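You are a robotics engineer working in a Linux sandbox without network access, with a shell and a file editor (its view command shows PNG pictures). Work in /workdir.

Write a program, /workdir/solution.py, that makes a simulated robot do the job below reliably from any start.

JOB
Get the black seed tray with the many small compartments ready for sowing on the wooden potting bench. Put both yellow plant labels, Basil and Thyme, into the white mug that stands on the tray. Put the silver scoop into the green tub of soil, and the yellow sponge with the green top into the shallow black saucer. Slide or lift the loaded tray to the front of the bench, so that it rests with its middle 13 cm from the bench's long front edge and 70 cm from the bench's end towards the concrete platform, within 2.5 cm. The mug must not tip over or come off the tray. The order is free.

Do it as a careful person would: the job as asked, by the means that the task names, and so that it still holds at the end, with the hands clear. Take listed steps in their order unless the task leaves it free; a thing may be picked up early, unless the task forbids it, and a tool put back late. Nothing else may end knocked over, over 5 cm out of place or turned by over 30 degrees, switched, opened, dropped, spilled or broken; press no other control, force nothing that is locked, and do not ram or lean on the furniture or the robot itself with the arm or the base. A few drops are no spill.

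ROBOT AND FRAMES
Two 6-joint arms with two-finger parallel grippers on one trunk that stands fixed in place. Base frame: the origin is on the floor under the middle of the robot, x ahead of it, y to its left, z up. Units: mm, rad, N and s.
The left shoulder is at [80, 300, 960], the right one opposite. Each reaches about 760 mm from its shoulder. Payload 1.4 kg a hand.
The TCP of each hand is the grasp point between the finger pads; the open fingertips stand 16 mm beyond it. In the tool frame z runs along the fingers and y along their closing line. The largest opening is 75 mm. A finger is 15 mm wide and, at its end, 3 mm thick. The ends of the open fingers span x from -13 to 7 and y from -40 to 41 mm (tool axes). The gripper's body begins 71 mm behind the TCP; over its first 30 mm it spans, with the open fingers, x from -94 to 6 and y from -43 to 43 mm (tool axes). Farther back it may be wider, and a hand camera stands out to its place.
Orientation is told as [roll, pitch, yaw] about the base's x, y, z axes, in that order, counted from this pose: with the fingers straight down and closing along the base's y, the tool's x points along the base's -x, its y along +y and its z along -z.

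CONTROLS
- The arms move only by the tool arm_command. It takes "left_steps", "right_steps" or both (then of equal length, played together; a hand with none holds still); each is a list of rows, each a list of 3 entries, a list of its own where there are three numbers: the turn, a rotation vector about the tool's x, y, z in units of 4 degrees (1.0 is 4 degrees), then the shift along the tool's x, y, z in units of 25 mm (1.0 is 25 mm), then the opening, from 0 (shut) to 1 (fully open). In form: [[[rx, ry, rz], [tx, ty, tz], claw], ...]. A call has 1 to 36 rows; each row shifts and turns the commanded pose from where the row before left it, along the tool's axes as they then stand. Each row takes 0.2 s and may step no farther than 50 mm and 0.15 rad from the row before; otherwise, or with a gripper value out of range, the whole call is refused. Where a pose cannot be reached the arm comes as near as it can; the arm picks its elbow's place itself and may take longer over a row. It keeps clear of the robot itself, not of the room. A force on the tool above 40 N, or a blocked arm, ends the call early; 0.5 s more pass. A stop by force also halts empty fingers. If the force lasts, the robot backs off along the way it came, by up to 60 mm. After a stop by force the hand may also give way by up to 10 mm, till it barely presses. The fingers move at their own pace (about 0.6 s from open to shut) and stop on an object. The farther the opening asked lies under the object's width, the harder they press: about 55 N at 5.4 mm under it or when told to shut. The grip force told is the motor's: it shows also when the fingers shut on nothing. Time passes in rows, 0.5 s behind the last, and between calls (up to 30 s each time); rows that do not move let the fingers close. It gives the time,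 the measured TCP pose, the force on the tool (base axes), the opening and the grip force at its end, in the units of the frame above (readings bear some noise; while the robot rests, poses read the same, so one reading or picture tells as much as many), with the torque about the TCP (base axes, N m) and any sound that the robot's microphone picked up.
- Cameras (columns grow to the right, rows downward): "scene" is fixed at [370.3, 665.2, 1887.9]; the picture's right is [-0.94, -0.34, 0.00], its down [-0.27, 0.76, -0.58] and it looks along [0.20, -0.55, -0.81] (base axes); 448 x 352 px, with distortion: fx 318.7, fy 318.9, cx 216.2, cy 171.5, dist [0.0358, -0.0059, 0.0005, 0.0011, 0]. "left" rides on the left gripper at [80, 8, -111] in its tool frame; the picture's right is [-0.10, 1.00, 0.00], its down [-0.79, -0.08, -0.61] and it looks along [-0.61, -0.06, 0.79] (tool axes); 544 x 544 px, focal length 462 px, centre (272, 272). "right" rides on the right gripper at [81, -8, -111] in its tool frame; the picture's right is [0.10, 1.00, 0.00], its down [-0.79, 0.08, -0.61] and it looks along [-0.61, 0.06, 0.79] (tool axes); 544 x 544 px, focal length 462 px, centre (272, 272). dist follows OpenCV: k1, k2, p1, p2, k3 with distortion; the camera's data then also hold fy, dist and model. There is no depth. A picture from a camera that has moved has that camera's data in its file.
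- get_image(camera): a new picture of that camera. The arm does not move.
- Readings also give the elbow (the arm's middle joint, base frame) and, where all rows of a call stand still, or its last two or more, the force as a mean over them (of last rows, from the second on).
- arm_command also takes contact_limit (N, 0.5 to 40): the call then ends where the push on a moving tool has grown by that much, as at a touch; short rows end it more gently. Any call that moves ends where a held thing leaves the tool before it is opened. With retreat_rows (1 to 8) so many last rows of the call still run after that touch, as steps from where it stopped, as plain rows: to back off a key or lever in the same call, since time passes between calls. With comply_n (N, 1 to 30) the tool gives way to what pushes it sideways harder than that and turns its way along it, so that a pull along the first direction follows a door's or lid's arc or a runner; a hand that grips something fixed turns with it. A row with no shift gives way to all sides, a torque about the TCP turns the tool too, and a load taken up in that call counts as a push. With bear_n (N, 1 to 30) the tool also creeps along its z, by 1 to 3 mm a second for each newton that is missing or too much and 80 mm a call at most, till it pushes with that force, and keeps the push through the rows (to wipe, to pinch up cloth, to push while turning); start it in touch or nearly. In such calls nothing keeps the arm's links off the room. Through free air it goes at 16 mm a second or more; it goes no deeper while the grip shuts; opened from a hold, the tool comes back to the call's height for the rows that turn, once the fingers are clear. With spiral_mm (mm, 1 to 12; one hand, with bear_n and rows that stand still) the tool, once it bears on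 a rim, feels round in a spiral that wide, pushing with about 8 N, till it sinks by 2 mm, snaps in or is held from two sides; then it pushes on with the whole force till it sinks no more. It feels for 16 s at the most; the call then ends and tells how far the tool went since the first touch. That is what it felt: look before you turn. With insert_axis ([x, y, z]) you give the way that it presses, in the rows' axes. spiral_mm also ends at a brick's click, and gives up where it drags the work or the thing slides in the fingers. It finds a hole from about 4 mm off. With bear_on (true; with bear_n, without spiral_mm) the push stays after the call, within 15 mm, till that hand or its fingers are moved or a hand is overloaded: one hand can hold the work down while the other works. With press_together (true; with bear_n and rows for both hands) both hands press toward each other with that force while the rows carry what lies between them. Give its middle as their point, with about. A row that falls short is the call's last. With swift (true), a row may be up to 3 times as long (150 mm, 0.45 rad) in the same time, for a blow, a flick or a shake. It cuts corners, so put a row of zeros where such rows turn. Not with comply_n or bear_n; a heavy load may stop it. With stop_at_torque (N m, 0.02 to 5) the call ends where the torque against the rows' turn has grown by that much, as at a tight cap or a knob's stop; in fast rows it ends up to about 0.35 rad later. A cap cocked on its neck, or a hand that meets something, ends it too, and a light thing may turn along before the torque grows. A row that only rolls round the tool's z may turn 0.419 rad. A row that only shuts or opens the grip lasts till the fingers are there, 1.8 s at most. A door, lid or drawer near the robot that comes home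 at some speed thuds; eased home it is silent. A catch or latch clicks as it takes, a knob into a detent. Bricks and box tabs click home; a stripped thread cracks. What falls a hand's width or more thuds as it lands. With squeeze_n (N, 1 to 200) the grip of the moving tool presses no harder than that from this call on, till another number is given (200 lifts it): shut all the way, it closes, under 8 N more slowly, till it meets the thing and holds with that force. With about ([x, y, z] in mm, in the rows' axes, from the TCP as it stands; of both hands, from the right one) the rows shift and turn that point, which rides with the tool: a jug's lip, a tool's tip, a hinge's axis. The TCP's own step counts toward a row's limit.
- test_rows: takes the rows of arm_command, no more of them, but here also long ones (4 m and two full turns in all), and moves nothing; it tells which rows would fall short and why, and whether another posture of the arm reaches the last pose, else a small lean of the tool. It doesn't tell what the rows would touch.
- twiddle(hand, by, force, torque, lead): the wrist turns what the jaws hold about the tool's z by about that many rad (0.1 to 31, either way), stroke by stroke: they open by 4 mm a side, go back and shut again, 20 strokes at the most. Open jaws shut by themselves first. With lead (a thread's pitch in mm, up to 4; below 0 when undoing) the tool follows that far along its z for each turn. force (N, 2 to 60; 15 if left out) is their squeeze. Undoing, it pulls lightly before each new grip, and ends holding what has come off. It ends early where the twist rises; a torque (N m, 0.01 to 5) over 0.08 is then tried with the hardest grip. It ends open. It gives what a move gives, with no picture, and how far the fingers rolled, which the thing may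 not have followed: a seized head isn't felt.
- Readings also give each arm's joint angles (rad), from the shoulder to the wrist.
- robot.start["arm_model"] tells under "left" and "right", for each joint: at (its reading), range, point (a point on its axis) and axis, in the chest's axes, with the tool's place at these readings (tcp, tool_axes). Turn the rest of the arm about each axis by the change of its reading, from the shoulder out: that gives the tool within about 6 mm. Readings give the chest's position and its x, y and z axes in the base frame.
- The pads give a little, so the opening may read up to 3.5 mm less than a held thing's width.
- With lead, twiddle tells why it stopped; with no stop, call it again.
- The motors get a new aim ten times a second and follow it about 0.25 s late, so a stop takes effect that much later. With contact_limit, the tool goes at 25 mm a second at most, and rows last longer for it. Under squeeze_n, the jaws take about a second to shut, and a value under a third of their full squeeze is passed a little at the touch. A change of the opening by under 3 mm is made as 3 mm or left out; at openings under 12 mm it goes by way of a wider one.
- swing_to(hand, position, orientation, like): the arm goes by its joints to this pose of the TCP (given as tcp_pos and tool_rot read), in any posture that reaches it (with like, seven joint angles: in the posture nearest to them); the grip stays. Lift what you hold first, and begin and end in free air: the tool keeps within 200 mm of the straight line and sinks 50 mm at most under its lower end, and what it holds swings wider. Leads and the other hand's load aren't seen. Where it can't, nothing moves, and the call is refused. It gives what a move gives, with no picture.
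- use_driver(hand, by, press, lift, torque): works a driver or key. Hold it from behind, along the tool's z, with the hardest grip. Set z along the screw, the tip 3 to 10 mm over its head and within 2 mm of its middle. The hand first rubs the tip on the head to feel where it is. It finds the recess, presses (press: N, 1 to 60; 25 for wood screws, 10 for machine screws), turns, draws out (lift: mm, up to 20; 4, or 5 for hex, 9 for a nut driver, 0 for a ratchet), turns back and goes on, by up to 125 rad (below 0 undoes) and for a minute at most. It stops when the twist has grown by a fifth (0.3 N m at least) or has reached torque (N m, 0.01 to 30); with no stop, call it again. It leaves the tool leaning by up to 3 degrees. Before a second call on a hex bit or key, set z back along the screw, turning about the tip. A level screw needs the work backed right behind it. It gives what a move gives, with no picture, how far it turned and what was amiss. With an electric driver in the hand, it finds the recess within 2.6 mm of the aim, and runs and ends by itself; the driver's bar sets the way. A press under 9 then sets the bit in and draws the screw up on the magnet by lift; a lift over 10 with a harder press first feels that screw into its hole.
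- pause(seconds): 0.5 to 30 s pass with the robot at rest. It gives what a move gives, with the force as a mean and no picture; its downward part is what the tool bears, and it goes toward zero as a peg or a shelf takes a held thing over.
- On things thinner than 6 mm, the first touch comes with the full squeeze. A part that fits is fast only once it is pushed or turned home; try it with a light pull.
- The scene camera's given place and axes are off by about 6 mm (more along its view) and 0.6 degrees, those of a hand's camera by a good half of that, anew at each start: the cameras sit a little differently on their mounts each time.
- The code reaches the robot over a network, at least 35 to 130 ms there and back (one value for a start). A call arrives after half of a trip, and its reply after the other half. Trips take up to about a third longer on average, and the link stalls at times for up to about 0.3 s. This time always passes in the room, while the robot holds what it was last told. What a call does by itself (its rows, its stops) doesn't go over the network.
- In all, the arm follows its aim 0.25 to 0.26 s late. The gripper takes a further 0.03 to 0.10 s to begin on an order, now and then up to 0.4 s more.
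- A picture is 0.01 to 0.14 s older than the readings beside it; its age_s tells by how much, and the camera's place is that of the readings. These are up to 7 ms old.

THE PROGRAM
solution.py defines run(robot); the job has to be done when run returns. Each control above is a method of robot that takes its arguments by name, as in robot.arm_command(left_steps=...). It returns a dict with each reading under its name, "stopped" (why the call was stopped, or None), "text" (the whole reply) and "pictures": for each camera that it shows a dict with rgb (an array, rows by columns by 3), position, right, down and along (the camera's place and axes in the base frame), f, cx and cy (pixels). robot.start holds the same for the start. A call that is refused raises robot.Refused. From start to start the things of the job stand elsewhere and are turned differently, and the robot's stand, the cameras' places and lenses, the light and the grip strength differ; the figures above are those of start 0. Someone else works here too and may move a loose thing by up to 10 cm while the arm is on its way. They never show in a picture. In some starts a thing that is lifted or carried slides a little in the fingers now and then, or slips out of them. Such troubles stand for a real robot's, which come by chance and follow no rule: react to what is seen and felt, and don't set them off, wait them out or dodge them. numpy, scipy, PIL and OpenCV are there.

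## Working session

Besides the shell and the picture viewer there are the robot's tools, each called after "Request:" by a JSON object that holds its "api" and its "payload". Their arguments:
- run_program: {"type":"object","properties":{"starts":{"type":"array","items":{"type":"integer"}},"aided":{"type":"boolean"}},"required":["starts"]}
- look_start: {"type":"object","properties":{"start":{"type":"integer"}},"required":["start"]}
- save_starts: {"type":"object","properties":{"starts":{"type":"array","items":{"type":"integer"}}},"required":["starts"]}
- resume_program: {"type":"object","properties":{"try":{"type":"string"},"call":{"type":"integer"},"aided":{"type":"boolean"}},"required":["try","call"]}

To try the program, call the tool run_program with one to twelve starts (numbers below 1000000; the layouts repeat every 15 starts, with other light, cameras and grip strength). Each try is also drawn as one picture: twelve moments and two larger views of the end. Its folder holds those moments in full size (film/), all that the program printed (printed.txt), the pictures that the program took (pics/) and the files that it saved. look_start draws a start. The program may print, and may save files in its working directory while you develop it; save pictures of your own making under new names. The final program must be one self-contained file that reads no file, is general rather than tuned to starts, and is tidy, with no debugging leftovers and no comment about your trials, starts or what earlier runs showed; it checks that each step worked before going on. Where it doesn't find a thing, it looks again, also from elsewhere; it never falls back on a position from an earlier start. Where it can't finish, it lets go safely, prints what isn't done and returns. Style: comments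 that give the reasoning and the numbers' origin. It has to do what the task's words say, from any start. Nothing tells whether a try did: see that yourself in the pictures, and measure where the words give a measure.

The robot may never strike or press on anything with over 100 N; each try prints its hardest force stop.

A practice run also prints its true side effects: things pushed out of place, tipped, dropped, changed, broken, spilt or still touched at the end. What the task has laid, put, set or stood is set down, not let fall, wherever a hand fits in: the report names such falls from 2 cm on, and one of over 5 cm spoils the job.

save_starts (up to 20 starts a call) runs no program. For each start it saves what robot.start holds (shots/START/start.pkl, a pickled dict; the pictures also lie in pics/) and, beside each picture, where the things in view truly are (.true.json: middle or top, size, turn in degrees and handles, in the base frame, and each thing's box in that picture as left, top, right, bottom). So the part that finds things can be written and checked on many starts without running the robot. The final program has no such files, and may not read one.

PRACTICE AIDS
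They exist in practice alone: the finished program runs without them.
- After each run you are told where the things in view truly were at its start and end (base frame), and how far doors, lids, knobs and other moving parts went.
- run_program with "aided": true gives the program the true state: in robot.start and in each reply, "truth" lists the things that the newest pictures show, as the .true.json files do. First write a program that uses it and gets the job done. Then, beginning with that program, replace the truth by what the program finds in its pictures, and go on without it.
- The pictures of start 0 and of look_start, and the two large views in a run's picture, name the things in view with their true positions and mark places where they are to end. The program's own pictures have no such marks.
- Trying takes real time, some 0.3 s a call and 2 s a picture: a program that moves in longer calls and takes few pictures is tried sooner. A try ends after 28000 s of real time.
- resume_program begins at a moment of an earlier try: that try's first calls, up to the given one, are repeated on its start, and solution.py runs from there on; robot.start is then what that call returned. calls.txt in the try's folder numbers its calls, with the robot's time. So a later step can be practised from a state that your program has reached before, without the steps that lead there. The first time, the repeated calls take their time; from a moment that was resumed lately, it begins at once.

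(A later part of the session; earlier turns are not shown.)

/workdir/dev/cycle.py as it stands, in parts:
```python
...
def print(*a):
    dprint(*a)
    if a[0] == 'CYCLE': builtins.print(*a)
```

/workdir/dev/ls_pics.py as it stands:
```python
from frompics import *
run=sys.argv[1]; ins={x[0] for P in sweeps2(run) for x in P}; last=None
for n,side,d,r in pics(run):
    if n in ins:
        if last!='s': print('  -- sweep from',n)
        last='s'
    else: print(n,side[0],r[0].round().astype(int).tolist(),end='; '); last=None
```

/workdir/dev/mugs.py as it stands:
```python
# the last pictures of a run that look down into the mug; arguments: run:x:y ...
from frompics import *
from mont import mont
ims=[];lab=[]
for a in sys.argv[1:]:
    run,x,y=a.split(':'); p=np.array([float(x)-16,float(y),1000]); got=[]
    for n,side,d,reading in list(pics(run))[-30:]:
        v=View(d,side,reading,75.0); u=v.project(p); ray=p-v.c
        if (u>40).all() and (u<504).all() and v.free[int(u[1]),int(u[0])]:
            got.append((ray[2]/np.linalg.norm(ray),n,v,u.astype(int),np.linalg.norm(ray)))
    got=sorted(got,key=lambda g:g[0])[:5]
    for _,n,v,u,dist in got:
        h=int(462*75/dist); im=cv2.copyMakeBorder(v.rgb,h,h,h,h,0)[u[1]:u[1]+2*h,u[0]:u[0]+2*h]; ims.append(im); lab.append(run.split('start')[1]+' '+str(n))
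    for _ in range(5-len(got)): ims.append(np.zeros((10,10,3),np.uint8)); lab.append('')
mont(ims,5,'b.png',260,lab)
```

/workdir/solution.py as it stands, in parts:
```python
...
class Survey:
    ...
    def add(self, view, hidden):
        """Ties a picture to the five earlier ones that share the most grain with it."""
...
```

View /workdir/dev/b.png

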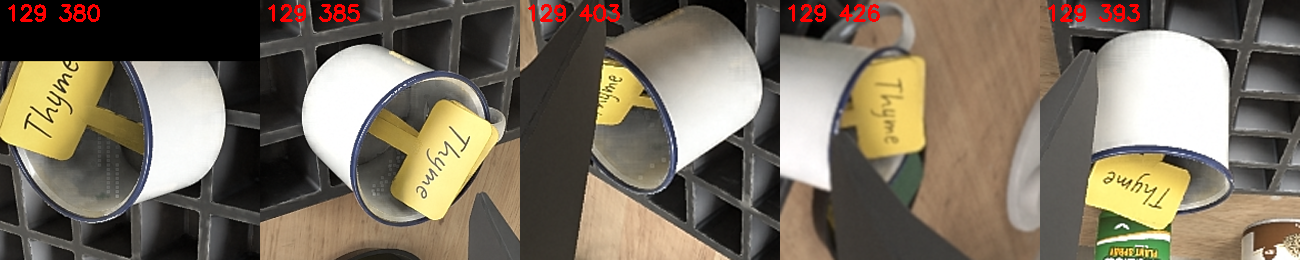

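Request:
{"api": "run_program", "payload": {"starts": [133,134,135,136,137,138]}}

```text
start 133: the program ran to its end; ended at 520 s after 243 calls; force stops 0; side effects: none; picture: runs/049_start133/film.png
truly, at the start (base frame, mm): plant label middle [510.0, -120.0, 883.0], turned 0.0 degrees; enamel mug middle [576.0, 90.0, 970.0], turned 0.0 degrees; plant label middle [494.0, -144.0, 881.0], turned -110.0 degrees; soil scoop middle [491.0, 409.0, 901.0], turned -88.0 degrees; green soil tub middle [664.0, 456.0, 926.0], turned -75.0 degrees; sponge middle [641.0, -93.0, 896.0]; black pot saucer middle [630.0, -300.0, 892.0], turned 0.0 degrees; seed tray middle [581.0, 135.0, 905.0], turned 6.0 degrees; potting bench top top [760.0, -80.0, 880.0], turned -90.0 degrees; hand brush middle [540.0, -500.0, 919.0], turned -88.0 degrees; left potting bench drawer middle [680.0, 243.0, 741.0], slid to 0.0 (shut 0.0, open 385.0); right potting bench drawer middle [680.0, -402.0, 741.0], slid to -0.0 (shut 0.0, open 385.0)
truly, at the end (base frame, mm): plant label middle [559.0, -72.0, 976.0], turned -108.0 degrees; enamel mug middle [577.0, -73.0, 970.0], turned 0.0 degrees; plant label middle [556.0, -79.0, 981.0], turned -70.0 degrees; soil scoop middle [676.0, 422.0, 952.0], turned -77.0 degrees; green soil tub middle [664.0, 456.0, 926.0], turned -75.0 degrees; sponge middle [628.0, -300.0, 900.0]; black pot saucer middle [630.0, -300.0, 892.0], turned 0.0 degrees; seed tray middle [583.0, -27.0, 905.0], turned 5.0 degrees; hand brush middle [540.0, -500.0, 919.0], turned -88.0 degrees
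truly, parts that move: left potting bench drawer slides from 0 (shut) to 385 (open) mm: 0 at the start, 0 to 0 on the way, 0 at the end; right potting bench drawer slides from 0 (shut) to 385 (open) mm: -0 at the start, -0 to -0 on the way, -0 at the end; desk fan speed dial turns from 0 (shut) to 120 (open) degrees: 0 at the start, 0 to 0 on the way, 0 at the end; desk fan vanes turns from 0 (shut) to 180 (open) degrees: 0 at the start, 0 to 0 on the way, 0 at the end; small spray bottle trigger turns from 0 (shut) to 20 (open) degrees: -0 at the start, -0 to -0 on the way, -0 at the end
The job is done.

start 134: the program ran to its end; ended at 653 s after 290 calls; force stops 0; side effects: none; picture: runs/049_start134/film.png
truly, at the start (base frame, mm): plant label middle [510.0, -220.0, 882.0], turned -1.0 degrees; enamel mug middle [582.0, -12.0, 970.0], turned 0.0 degrees; plant label middle [531.0, -256.0, 881.0], turned 151.0 degrees; soil scoop middle [501.0, 340.0, 901.0], turned 90.0 degrees; green soil tub middle [663.0, 351.0, 926.0], turned 167.0 degrees; sponge middle [665.0, -195.0, 896.0]; black pot saucer middle [669.0, -416.0, 892.0], turned 176.0 degrees; seed tray middle [587.0, 33.0, 905.0], turned 6.0 degrees; potting bench top top [760.0, -180.0, 880.0], turned -90.0 degrees; left potting bench drawer middle [680.0, 143.0, 741.0], slid to 0.0 (shut 0.0, open 385.0); hand brush middle [540.0, -600.0, 919.0], turned -88.0 degrees; right potting bench drawer middle [680.0, -502.0, 741.0], slid to -0.0 (shut 0.0, open 385.0)
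truly, at the end (base frame, mm): plant label middle [566.0, -169.0, 976.0], turned -113.0 degrees; enamel mug middle [584.0, -170.0, 970.0], turned 1.0 degrees; plant label middle [566.0, -178.0, 982.0], turned -62.0 degrees; soil scoop middle [652.0, 384.0, 953.0], turned 100.0 degrees; green soil tub middle [663.0, 351.0, 926.0], turned 167.0 degrees; sponge middle [673.0, -415.0, 900.0]; black pot saucer middle [669.0, -416.0, 892.0], turned 176.0 degrees; seed tray middle [588.0, -127.0, 905.0], turned 7.0 degrees; potting bench top top [760.0, -180.0, 880.0], turned -90.0 degrees; hand brush middle [540.0, -600.0, 919.0], turned -88.0 degrees
truly, parts that move: left potting bench drawer slides from 0 (shut) to 385 (open) mm: 0 at the start, 0 to 0 on the way, 0 at the end; right potting bench drawer slides from 0 (shut) to 385 (open) mm: -0 at the start, -0 to -0 on the way, -0 at the end; small spray bottle trigger turns from 0 (shut) to 20 (open) degrees: -0 at the start, -0 to -0 on the way, -0 at the end; desk fan speed dial turns from 0 (shut) to 120 (open) degrees: 0 at the start, 0 to 0 on the way, 0 at the end; desk fan vanes turns from 0 (shut) to 180 (open) degrees: 0 at the start, 0 to 0 on the way, 0 at the end
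The job is done.

start 135: the program ran to its end; ended at 524 s after 240 calls; force stops 0; side effects: none; picture: runs/049_start135/film.png
truly, at the start (base frame, mm): plant label middle [510.0, -170.0, 883.0], turned 0.0 degrees; enamel mug middle [601.0, 26.0, 970.0], turned 0.0 degrees; plant label middle [495.0, -239.0, 881.0], turned 7.0 degrees; soil scoop middle [495.0, 390.0, 901.0], turned 90.0 degrees; green soil tub middle [683.0, 428.0, 926.0], turned -93.0 degrees; sponge middle [623.0, -177.0, 896.0]; black pot saucer middle [658.0, -400.0, 892.0], turned -89.0 degrees; seed tray middle [606.0, 71.0, 905.0], turned 6.0 degrees; potting bench top top [760.0, -130.0, 880.0], turned -90.0 degrees; hand brush middle [540.0, -550.0, 919.0], turned -88.0 degrees; left potting bench drawer middle [680.0, 193.0, 741.0], slid to 0.0 (shut 0.0, open 385.0); right potting bench drawer middle [680.0, -452.0, 741.0], slid to -0.0 (shut 0.0, open 385.0)
truly, at the end (base frame, mm): plant label middle [566.0, -120.0, 976.0], turned -140.0 degrees; enamel mug middle [582.0, -123.0, 970.0], turned 0.0 degrees; plant label middle [559.0, -126.0, 980.0], turned -125.0 degrees; soil scoop middle [667.0, 456.0, 952.0], turned 100.0 degrees; green soil tub middle [683.0, 428.0, 926.0], turned -93.0 degrees; sponge middle [657.0, -401.0, 900.0]; black pot saucer middle [658.0, -400.0, 892.0], turned -89.0 degrees; seed tray middle [586.0, -77.0, 905.0], turned 7.0 degrees; potting bench top top [760.0, -130.0, 880.0], turned -90.0 degrees; hand brush middle [540.0, -550.0, 919.0], turned -88.0 degrees
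truly, parts that move: left potting bench drawer slides from 0 (shut) to 385 (open) mm: 0 at the start, 0 to 0 on the way, 0 at the end; right potting bench drawer slides from 0 (shut) to 385 (open) mm: -0 at the start, -0 to -0 on the way, -0 at the end; desk fan speed dial turns from 0 (shut) to 120 (open) degrees: 0 at the start, 0 to 0 on the way, 0 at the end; small spray bottle trigger turns from 0 (shut) to 20 (open) degrees: -0 at the start, -0 to -0 on the way, -0 at the end; desk fan vanes turns from 0 (shut) to 180 (open) degrees: 0 at the start, 0 to 0 on the way, 0 at the end
The job is done.

start 136: the program ran to its end; ended at 531 s after 249 calls; force stops 0; side effects: none; picture: runs/049_start136/film.png
truly, at the start (base frame, mm): plant label middle [560.0, -170.0, 881.0], turned 0.0 degrees; enamel mug middle [627.0, 48.0, 970.0], turned 0.0 degrees; plant label middle [546.0, -234.0, 882.0], turned -19.0 degrees; soil scoop middle [529.0, 387.0, 901.0], turned 89.0 degrees; green soil tub middle [700.0, 410.0, 926.0], turned 0.0 degrees; sponge middle [666.0, -98.0, 896.0]; black pot saucer middle [713.0, -425.0, 892.0], turned -82.0 degrees; seed tray middle [632.0, 93.0, 905.0], turned 6.0 degrees; potting bench top top [810.0, -130.0, 880.0], turned -90.0 degrees; hand brush middle [590.0, -550.0, 919.0], turned -88.0 degrees; left potting bench drawer middle [730.0, 193.0, 741.0], slid to 0.0 (shut 0.0, open 385.0); right potting bench drawer middle [730.0, -452.0, 741.0], slid to -0.0 (shut 0.0, open 385.0)
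truly, at the end (base frame, mm): plant label middle [606.0, -131.0, 983.0], turned -33.0 degrees; enamel mug middle [630.0, -129.0, 970.0], turned -1.0 degrees; plant label middle [617.0, -133.0, 976.0], turned 24.0 degrees; soil scoop middle [685.0, 440.0, 952.0], turned 119.0 degrees; green soil tub middle [700.0, 410.0, 926.0], turned 0.0 degrees; sponge middle [714.0, -424.0, 900.0]; black pot saucer middle [715.0, -425.0, 892.0], turned -82.0 degrees; seed tray middle [636.0, -80.0, 905.0], turned 5.0 degrees; potting bench top top [810.0, -130.0, 880.0], turned -90.0 degrees; hand brush middle [590.0, -550.0, 919.0], turned -88.0 degrees
truly, parts that move: left potting bench drawer slides from 0 (shut) to 385 (open) mm: 0 at the start, 0 to 0 on the way, 0 at the end; right potting bench drawer slides from 0 (shut) to 385 (open) mm: -0 at the start, -0 to -0 on the way, -0 at the end; small spray bottle trigger turns from 0 (shut) to 20 (open) degrees: -0 at the start, -0 to -0 on the way, -0 at the end; desk fan vanes turns from 0 (shut) to 180 (open) degrees: 0 at the start, 0 to 0 on the way, 0 at the end; desk fan speed dial turns from 0 (shut) to 120 (open) degrees: 0 at the start, 0 to 0 on the way, 0 at the end
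The job is done.

start 137: the program ran to its end; ended at 504 s after 246 calls; force stops 0; side effects: none; picture: runs/049_start137/film.png
truly, at the start (base frame, mm): plant label middle [509.0, -170.0, 883.0], turned -2.0 degrees; enamel mug middle [645.0, 35.0, 970.0], turned 0.0 degrees; plant label middle [520.0, -230.0, 881.0], turned 0.0 degrees; soil scoop middle [487.0, 408.0, 901.0], turned 93.0 degrees; green soil tub middle [680.0, 420.0, 926.0], turned -177.0 degrees; sponge middle [672.0, -164.0, 896.0]; black pot saucer middle [630.0, -350.0, 892.0], turned 0.0 degrees; seed tray middle [650.0, 80.0, 905.0], turned 6.0 degrees; potting bench top top [760.0, -130.0, 880.0], turned -90.0 degrees; hand brush middle [540.0, -550.0, 919.0], turned -88.0 degrees; right potting bench drawer middle [680.0, -452.0, 741.0], slid to -0.0 (shut 0.0, open 385.0); left potting bench drawer middle [680.0, 193.0, 741.0], slid to 0.0 (shut 0.0, open 385.0)
truly, at the end (base frame, mm): plant label middle [569.0, -123.0, 977.0], turned -116.0 degrees; enamel mug middle [585.0, -127.0, 970.0], turned 2.0 degrees; plant label middle [565.0, -126.0, 978.0], turned -104.0 degrees; soil scoop middle [677.0, 458.0, 954.0], turned 87.0 degrees; green soil tub middle [680.0, 420.0, 926.0], turned -177.0 degrees; sponge middle [629.0, -348.0, 900.0]; black pot saucer middle [630.0, -350.0, 892.0], turned 0.0 degrees; seed tray middle [588.0, -80.0, 905.0], turned 8.0 degrees; hand brush middle [540.0, -550.0, 919.0], turned -88.0 degrees
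truly, parts that move: right potting bench drawer slides from 0 (shut) to 385 (open) mm: -0 at the start, -0 to -0 on the way, -0 at the end; left potting bench drawer slides from 0 (shut) to 385 (open) mm: 0 at the start, 0 to 0 on the way, 0 at the end; desk fan vanes turns from 0 (shut) to 180 (open) degrees: 0 at the start, 0 to 0 on the way, 0 at the end; desk fan speed dial turns from 0 (shut) to 120 (open) degrees: 0 at the start, 0 to 0 on the way, 0 at the end; small spray bottle trigger turns from 0 (shut) to 20 (open) degrees: -0 at the start, -0 to -0 on the way, -0 at the end
The job is done.

start 138: the program ran to its end; ended at 880 s after 398 calls; force stops 0; side effects: none; picture: runs/049_start138/film.png
truly, at the start (base frame, mm): plant label middle [510.0, -170.0, 882.0], turned 0.0 degrees; enamel mug middle [581.0, 59.0, 970.0], turned 0.0 degrees; plant label middle [491.0, -259.0, 881.0], turned -7.0 degrees; soil scoop middle [481.0, 447.0, 901.0], turned 88.0 degrees; green soil tub middle [667.0, 399.0, 926.0], turned -88.0 degrees; sponge middle [602.0, -130.0, 896.0]; black pot saucer middle [630.0, -350.0, 892.0], turned 0.0 degrees; seed tray middle [586.0, 104.0, 905.0], turned 6.0 degrees; potting bench top top [760.0, -130.0, 880.0], turned -90.0 degrees; hand brush middle [540.0, -550.0, 919.0], turned -88.0 degrees; left potting bench drawer middle [680.0, 193.0, 741.0], slid to 0.0 (shut 0.0, open 385.0); right potting bench drawer middle [680.0, -452.0, 741.0], slid to -0.0 (shut 0.0, open 385.0)
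truly, at the end (base frame, mm): plant label middle [565.0, -123.0, 976.0], turned -118.0 degrees; enamel mug middle [583.0, -124.0, 970.0], turned 0.0 degrees; soil scoop middle [667.0, 433.0, 952.0], turned 87.0 degrees; green soil tub middle [667.0, 399.0, 926.0], turned -88.0 degrees; sponge middle [632.0, -353.0, 900.0]; black pot saucer middle [631.0, -350.0, 892.0], turned 0.0 degrees; seed tray middle [588.0, -77.0, 905.0], turned 6.0 degrees; potting bench top top [760.0, -130.0, 880.0], turned -90.0 degrees; hand brush middle [540.0, -550.0, 919.0], turned -88.0 degrees
truly, parts that move: left potting bench drawer slides from 0 (shut) to 385 (open) mm: 0 at the start, 0 to 0 on the way, 0 at the end; right potting bench drawer slides from 0 (shut) to 385 (open) mm: -0 at the start, -0 to -0 on the way, -0 at the end; desk fan speed dial turns from 0 (shut) to 120 (open) degrees: 0 at the start, 0 to 0 on the way, 0 at the end; desk fan vanes turns from 0 (shut) to 180 (open) degrees: 0 at the start, 0 to 0 on the way, 0 at the end; small spray bottle trigger turns from 0 (shut) to 20 (open) degrees: -0 at the start, -0 to -0 on the way, -0 at the end
Looking again, as the right arm was stopped: stopped in row 11 (right hand): the held thing left the tool; the commanded pose is now the measured one.
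Looking again, as the left arm was stopped: out of reach.
The job is done.
```

```bash
cd /workdir/dev; md5sum ../solution.py solution_v9.py; python3 mugs.py 049_start138:583:-124; python3 ls_pics.py 049_start138; echo; cat ../runs/049_start138/printed.txt; head -5 ../runs/049_start138/calls.txt | cut -c1-200; grep -n -i -e reach -e stop ../runs/049_start138/calls.txt | cut -c1-250; ls ../runs/049_start138
```

```text
f879ce9db5100708c30b503e36466fa6  ../solution.py
f879ce9db5100708c30b503e36466fa6  solution_v9.py
  -- sweep from 8
69 r [563, -141, 985]; 83 r [432, -243, 1103]; 85 r [503, -194, 1110]; 89 r [495, -217, 1097]; 91 r [561, -170, 962]; 98 r [585, -192, 909]; 103 r [584, -193, 960]; 106 r [627, -352, 961]; 107 r [627, -352, 961]; 122 r [600, -362, 970]; 130 r [482, -132, 962]; 136 r [496, -132, 897]; 141 r [495, -133, 947]; 144 r [559, 76, 1132]; 145 l [403, 224, 1223]; 154 l [403, 224, 1223]; 158 r [471, -218, 961]; 164 r [475, -222, 896]; 172 r [333, -285, 1106]; 174 r [404, -238, 1106]; 178 r [430, -258, 1111]; 182 r [476, -130, 961]; 188 r [485, -130, 897];   -- sweep from 200
255 l [444, 495, 951]; 261 l [483, 523, 911]; 269 r [529, 90, 1180];   -- sweep from 287
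341 r [465, -128, 961]; 346 r [478, -129, 897]; 350 r [477, -129, 946]; 353 r [540, 67, 1151]; 354 l [447, 174, 1200]; 365 l [447, 173, 1201]; 371 l [502, 201, 986]; 378 l [541, 205, 929]; 389 l [410, -56, 1093]; 391 l [468, 47, 1081]; 394 l [513, -4, 1080];   -- sweep from 398

Looking again, as the right arm was stopped: stopped in row 11 (right hand): the held thing left the tool; the commanded pose is now the measured one.
Looking again, as the left arm was stopped: out of reach.
The job is done.
1 2.8 s arm_command
2 5.5 s arm_command
3 8.3 s arm_command
4 11.1 s arm_command
5 13.9 s arm_command
calls.txt
film
film.png
pics
printed.txt
solution.py
```

View /workdir/dev/b.png

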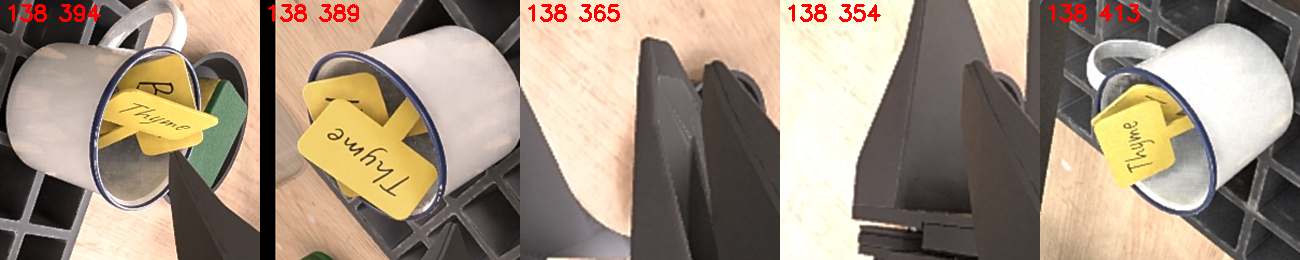

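View /workdir/runs/049_start138/film.png

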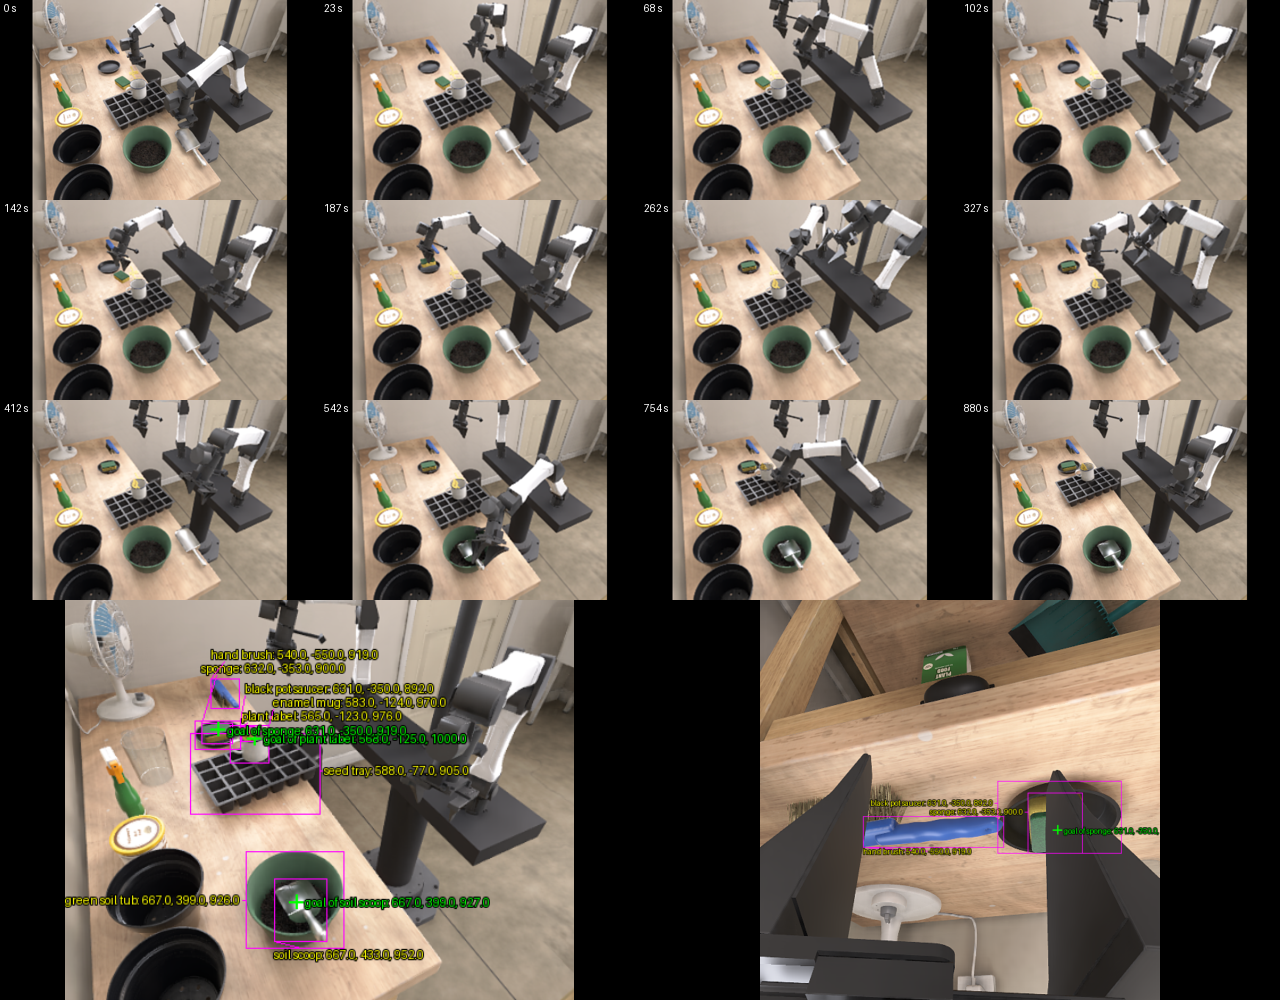

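```bash
cd /workdir; sed -n 266,288p runs/049_start138/calls.txt | tr '\n' ';'; echo; grep -n -B12 -A6 "out of reach\"" solution.py | sed -n 1,60p; python3 - <<'E'
import numpy as np
bench={127:(760,-230),128:(760,-130),129:(810,-130),130:(760,-80),131:(760,-130),132:(760,-130),133:(760,-80),134:(760,-180),135:(760,-130),136:(810,-130),137:(760,-130),138:(760,-130)}
tray={127:(584,-175),128:(591,-75),129:(629,-80),130:(589,-25),131:(589,-80),132:(591,-78),133:(583,-27),134:(588,-127),135:(586,-77),136:(636,-80),137:(588,-80),138:(588,-77)}
print({k:round(float(np.linalg.norm(np.subtract(tray[k],np.add(bench[k],(-180,50))))),1) for k in bench})
E
grep -n -i -E "\b(start [0-9]|trial|tried|earlier run|debug|truth|open\(|pickle|np\.load|imread|imwrite|TODO|note\(|state\(|check\()" solution.py; grep -n -E "^(import|from) " solution.py; sed -n 1,40p solution.py
```

```text
266 587.0 s get_image;267 590.1 s arm_command;268 590.2 s get_image;269 595.4 s arm_command;270 597.7 s arm_command;271 597.8 s get_image;272 600.8 s arm_command;273 600.9 s get_image;274 604.1 s arm_command;275 604.2 s get_image;276 607.0 s arm_command;277 607.1 s get_image;278 609.7 s arm_command;279 609.8 s get_image;280 614.1 s arm_command;281 614.2 s get_image;282 616.9 s arm_command;283 617.0 s get_image;284 620.1 s arm_command;285 620.1 s get_image;286 623.1 s arm_command;287 623.1 s get_image;288 631.3 s arm_command;
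900-            next_p, next_R = within_reach(self.side, pose)
901-            rows.append([(np.degrees(rot_vector(R.T @ next_R)) / 4).tolist(),
902-                         (R.T @ (next_p - p) / 25).tolist(), self.claw])
903-            p, R = next_p, next_R
904-        rows += [[[0, 0, 0], [0, 0, 0], self.claw]] * rest
905-        for first in range(0, len(rows), 36):
906-            steps = {f"{self.side}_steps": rows[first:first + 36]}
907-            try:
908-                self.reply = self.robot.arm_command(**steps, **options)
909-            except self.robot.Refused as refusal:
910-                self.aim = self.reading()
911-                raise Failed(f"a move of the {self.side} arm was refused: {refusal}") from refusal
912:            if self.reply["stopped"] or any("out of reach" in key for key in self.reply):
913-                self.aim = self.reading()
914-                raise Failed(f"the {self.side} arm was stopped: {self.reply['stopped'] or 'out of reach'}")
915-        self.aim = p, R
916-
917-    def move(self, pose, step=15):
918-        """Aims straight for a pose, by step mm a row."""
--
958-        for a, b in zip(stations, stations[1:]):
959-            count = int(np.abs((b - a) * [1, 1, 1, 0.7, 0.7, 0.6]).max() * 600 / step) + 1
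960-            for k in range(1, count + 1):
961-                pose = skeleton(self.side, a + (b - a) * k / count)[2]
962-                path += straight(last, pose, step)
963-                last = pose
964-        return path
965-
966-    def travel(self, goal, obstacles, step=32):
967-        """Goes by the joints, over high poses if the direct way comes too close to something."""
968-        start, (end, slack) = joints(self.side, *self.aim)[0], joints(self.side, *self.to_reading(goal))
969-        if slack < 0:
970:            raise Failed("a pose is out of reach")
971-        start, balls = np.clip(start, JOINT_LOW + 0.01, JOINT_HIGH - 0.01), self.balls()
972-        ends = [(pose[0], room(pose, balls, obstacles) - 3) for pose in (self.to_true(self.aim), goal)]
973-
974-        def wanted(pose):        # a moving arm strays by up to 20 mm; near a tight end less has to do
975-            return min(20, *(gap + 0.15 * np.linalg.norm(pose[0] - place) for place, gap in ends))
976-
--
1887-
1888-        def free(way):           # the thing must pass the others, and stay on the bench
1889-            now = room(thing.frame(), kind.balls, obstacles + labels, bench=False)
1890-            frames = straight(thing.frame(), shifted(thing.frame(), way), 15)
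1891-            depth = (placed(kind.balls, frames[-1])[:, :3] - at(self.corner, 0)) @ heading(self.corner[2])
1892-            gap = min(room(frame, kind.balls, obstacles + labels, bench=False) for frame in frames)
1893-            return tight(depth.min(), 15, 35) + tight(gap, min(now - 1, 5), 6)
1894-
1895-        ways = [(length / 6, length * heading(yaw)) for length in kind.drags for yaw in range(0, 360, 20)]
1896-        way = cheapest(ways, free, lambda way: press(way)[0],
1897-                       lambda way: grip_cost(kind(thing.pose + way)))[1]
1898-        if way is None:
1899:            raise Failed(f"the {kind.name} is out of reach")
1900-        start = press(way)[1]
1901-        self.park(self.other(hand))
1902-        self.go(hand, backed_off(start, HOVER))
1903-        if self.seen_again(hand, kind, 8):
1904-            hand.grip(0, squeeze_n=10)
1905-            hand.move(shifted(start, 12 * UP))
--
{127: 6.4, 128: 12.1, 129: 1.0, 130: 10.3, 131: 9.0, 132: 11.2, 133: 4.2, 134: 8.5, 135: 6.7, 136: 6.0, 137: 8.0, 138: 8.5}
1091:                trial = best.copy()
1092:                trial[k] += sign * scale * steps[k]
1093:                if (result := score(trial)) > value:
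1094:                    best, value = trial, result
1195:    the wood all over; so more places are tried for it, and its handle counts as much as the whole."""
12:import collections
13:import contextlib
14:import copy
15:import itertools
16:from typing import NamedTuple
18:import cv2
19:import numpy as np
20:from scipy.spatial.distance import cdist
21:from scipy.spatial.transform import Rotation
"""Get the seed tray ready for sowing.

The arms' readings are off by degrees, so the hand cameras are located on the bench's wood grain
instead (Survey), and everything is found and handled in that frame. Things are found by laying
their known shapes over the colours of the pictures. Each grip is chosen from many by the reach
and the room that it needs, and each thing is looked at again just before it is touched, since it
may have been moved. After any trouble, and at the end, the whole bench is looked over afresh, and
what has slipped is picked up again from where it came to lie.

Lengths are in mm; angles are in rad, but yaw, tilt, spin and the like are in degrees.
"""
import collections
import contextlib
import copy
import itertools
from typing import NamedTuple

import cv2
import numpy as np
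from scipy.spatial.distance import cdist
from scipy.spatial.transform import Rotation

BENCH_Z, BOARD = 880.0, 48.0         # height and thickness of the bench top, as measured
UP = np.array([0.0, 0.0, 1.0])


class Failed(Exception):
    """A step could not be done."""


TROUBLE = Failed, cv2.error, ValueError      # the last two come of a picture that shows nothing usable


# ---------------------------------------------------------------- rotations and kinematics

FINGERS_DOWN = np.diag([-1.0, 1.0, -1.0])


def rot(vector):
    return Rotation.from_rotvec(vector).as_matrix()
```

```bash
cd /workdir; sed -n 222,260p runs/049_start138/calls.txt | tr '\n' ';'; echo; ls runs/049_start138/film; cd dev; python3 ls_pics.py 049_start134; echo; python3 ls_pics.py 049_start137
```

```text
222 499.1 s arm_command;223 499.2 s get_image;224 501.8 s arm_command;225 504.1 s arm_command;226 505.3 s arm_command;227 513.1 s arm_command;228 515.1 s arm_command;229 516.1 s arm_command;230 516.1 s get_image;231 517.8 s arm_command;232 519.0 s arm_command;233 520.1 s arm_command;234 523.1 s arm_command;235 524.5 s arm_command;236 525.6 s arm_command;237 526.8 s arm_command;238 529.2 s arm_command;239 530.2 s arm_command;240 532.0 s arm_command;241 539.8 s arm_command;242 542.0 s arm_command;243 544.1 s arm_command;244 547.9 s arm_command;245 550.1 s arm_command;246 552.9 s arm_command;247 553.0 s get_image;248 555.9 s arm_command;249 556.0 s get_image;250 559.2 s arm_command;251 559.3 s get_image;252 562.0 s arm_command;253 562.1 s get_image;254 564.6 s arm_command;255 564.7 s get_image;256 569.0 s arm_command;257 569.0 s get_image;258 571.7 s arm_command;259 571.8 s get_image;260 574.8 s arm_command;
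00_0s.png
01_23s.png
02_68s.png
03_102s.png
04_142s.png
05_187s.png
06_262s.png
07_327s.png
08_412s.png
09_542s.png
10_754s.png
11_880s.png
  -- sweep from 8
69 r [623, -174, 958]; 77 r [661, -191, 904]; 82 r [663, -192, 959]; 85 r [666, -416, 943]; 86 r [666, -416, 943]; 98 r [634, -411, 972]; 106 r [485, -183, 961]; 112 r [501, -181, 898]; 117 r [495, -183, 946]; 120 r [558, 7, 1134]; 121 l [457, 115, 1210]; 132 l [457, 114, 1210]; 135 r [489, -271, 961]; 142 r [496, -277, 896]; 150 r [347, -278, 1091]; 152 r [443, -232, 1109]; 156 r [442, -256, 1101]; 161 r [479, -370, 959]; 166 r [483, -376, 897]; 171 r [483, -376, 945]; 176 r [561, -34, 1156]; 177 l [459, 117, 1208]; 186 l [460, 116, 1208]; 196 l [463, 407, 966]; 202 l [498, 423, 927]; 211 l [369, 396, 1114]; 214 l [456, 335, 1122]; 218 l [445, 345, 1119]; 222 l [467, 405, 965]; 235 r [534, 107, 1148]; 249 r [534, 107, 1148]; 256 l [502, 127, 994]; 262 l [541, 125, 941]; 274 l [469, -4, 1094]; 277 l [476, 10, 1100]; 281 l [517, -44, 1089];   -- sweep from 285

  -- sweep from 8
69 r [629, -191, 940]; 77 r [674, -164, 900]; 82 r [672, -164, 939]; 85 r [629, -346, 934]; 86 r [629, -346, 934]; 101 r [598, -347, 947]; 108 r [473, -136, 956]; 114 r [494, -136, 895]; 119 r [493, -137, 940]; 122 r [628, 51, 1120]; 123 l [461, 199, 1229]; 136 l [461, 199, 1229]; 140 r [485, -195, 961]; 145 r [505, -196, 895]; 150 r [501, -197, 938]; 153 r [613, 41, 1141]; 154 l [462, 200, 1231]; 165 l [462, 200, 1231]; 175 l [454, 454, 965]; 181 l [482, 483, 915]; 188 r [551, 149, 1100]; 201 r [551, 149, 1099]; 208 l [612, 184, 980]; 215 l [656, 184, 933]; 226 l [411, -55, 1105]; 228 l [475, 45, 1081]; 231 l [515, -5, 1079];   -- sweep from 236
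```

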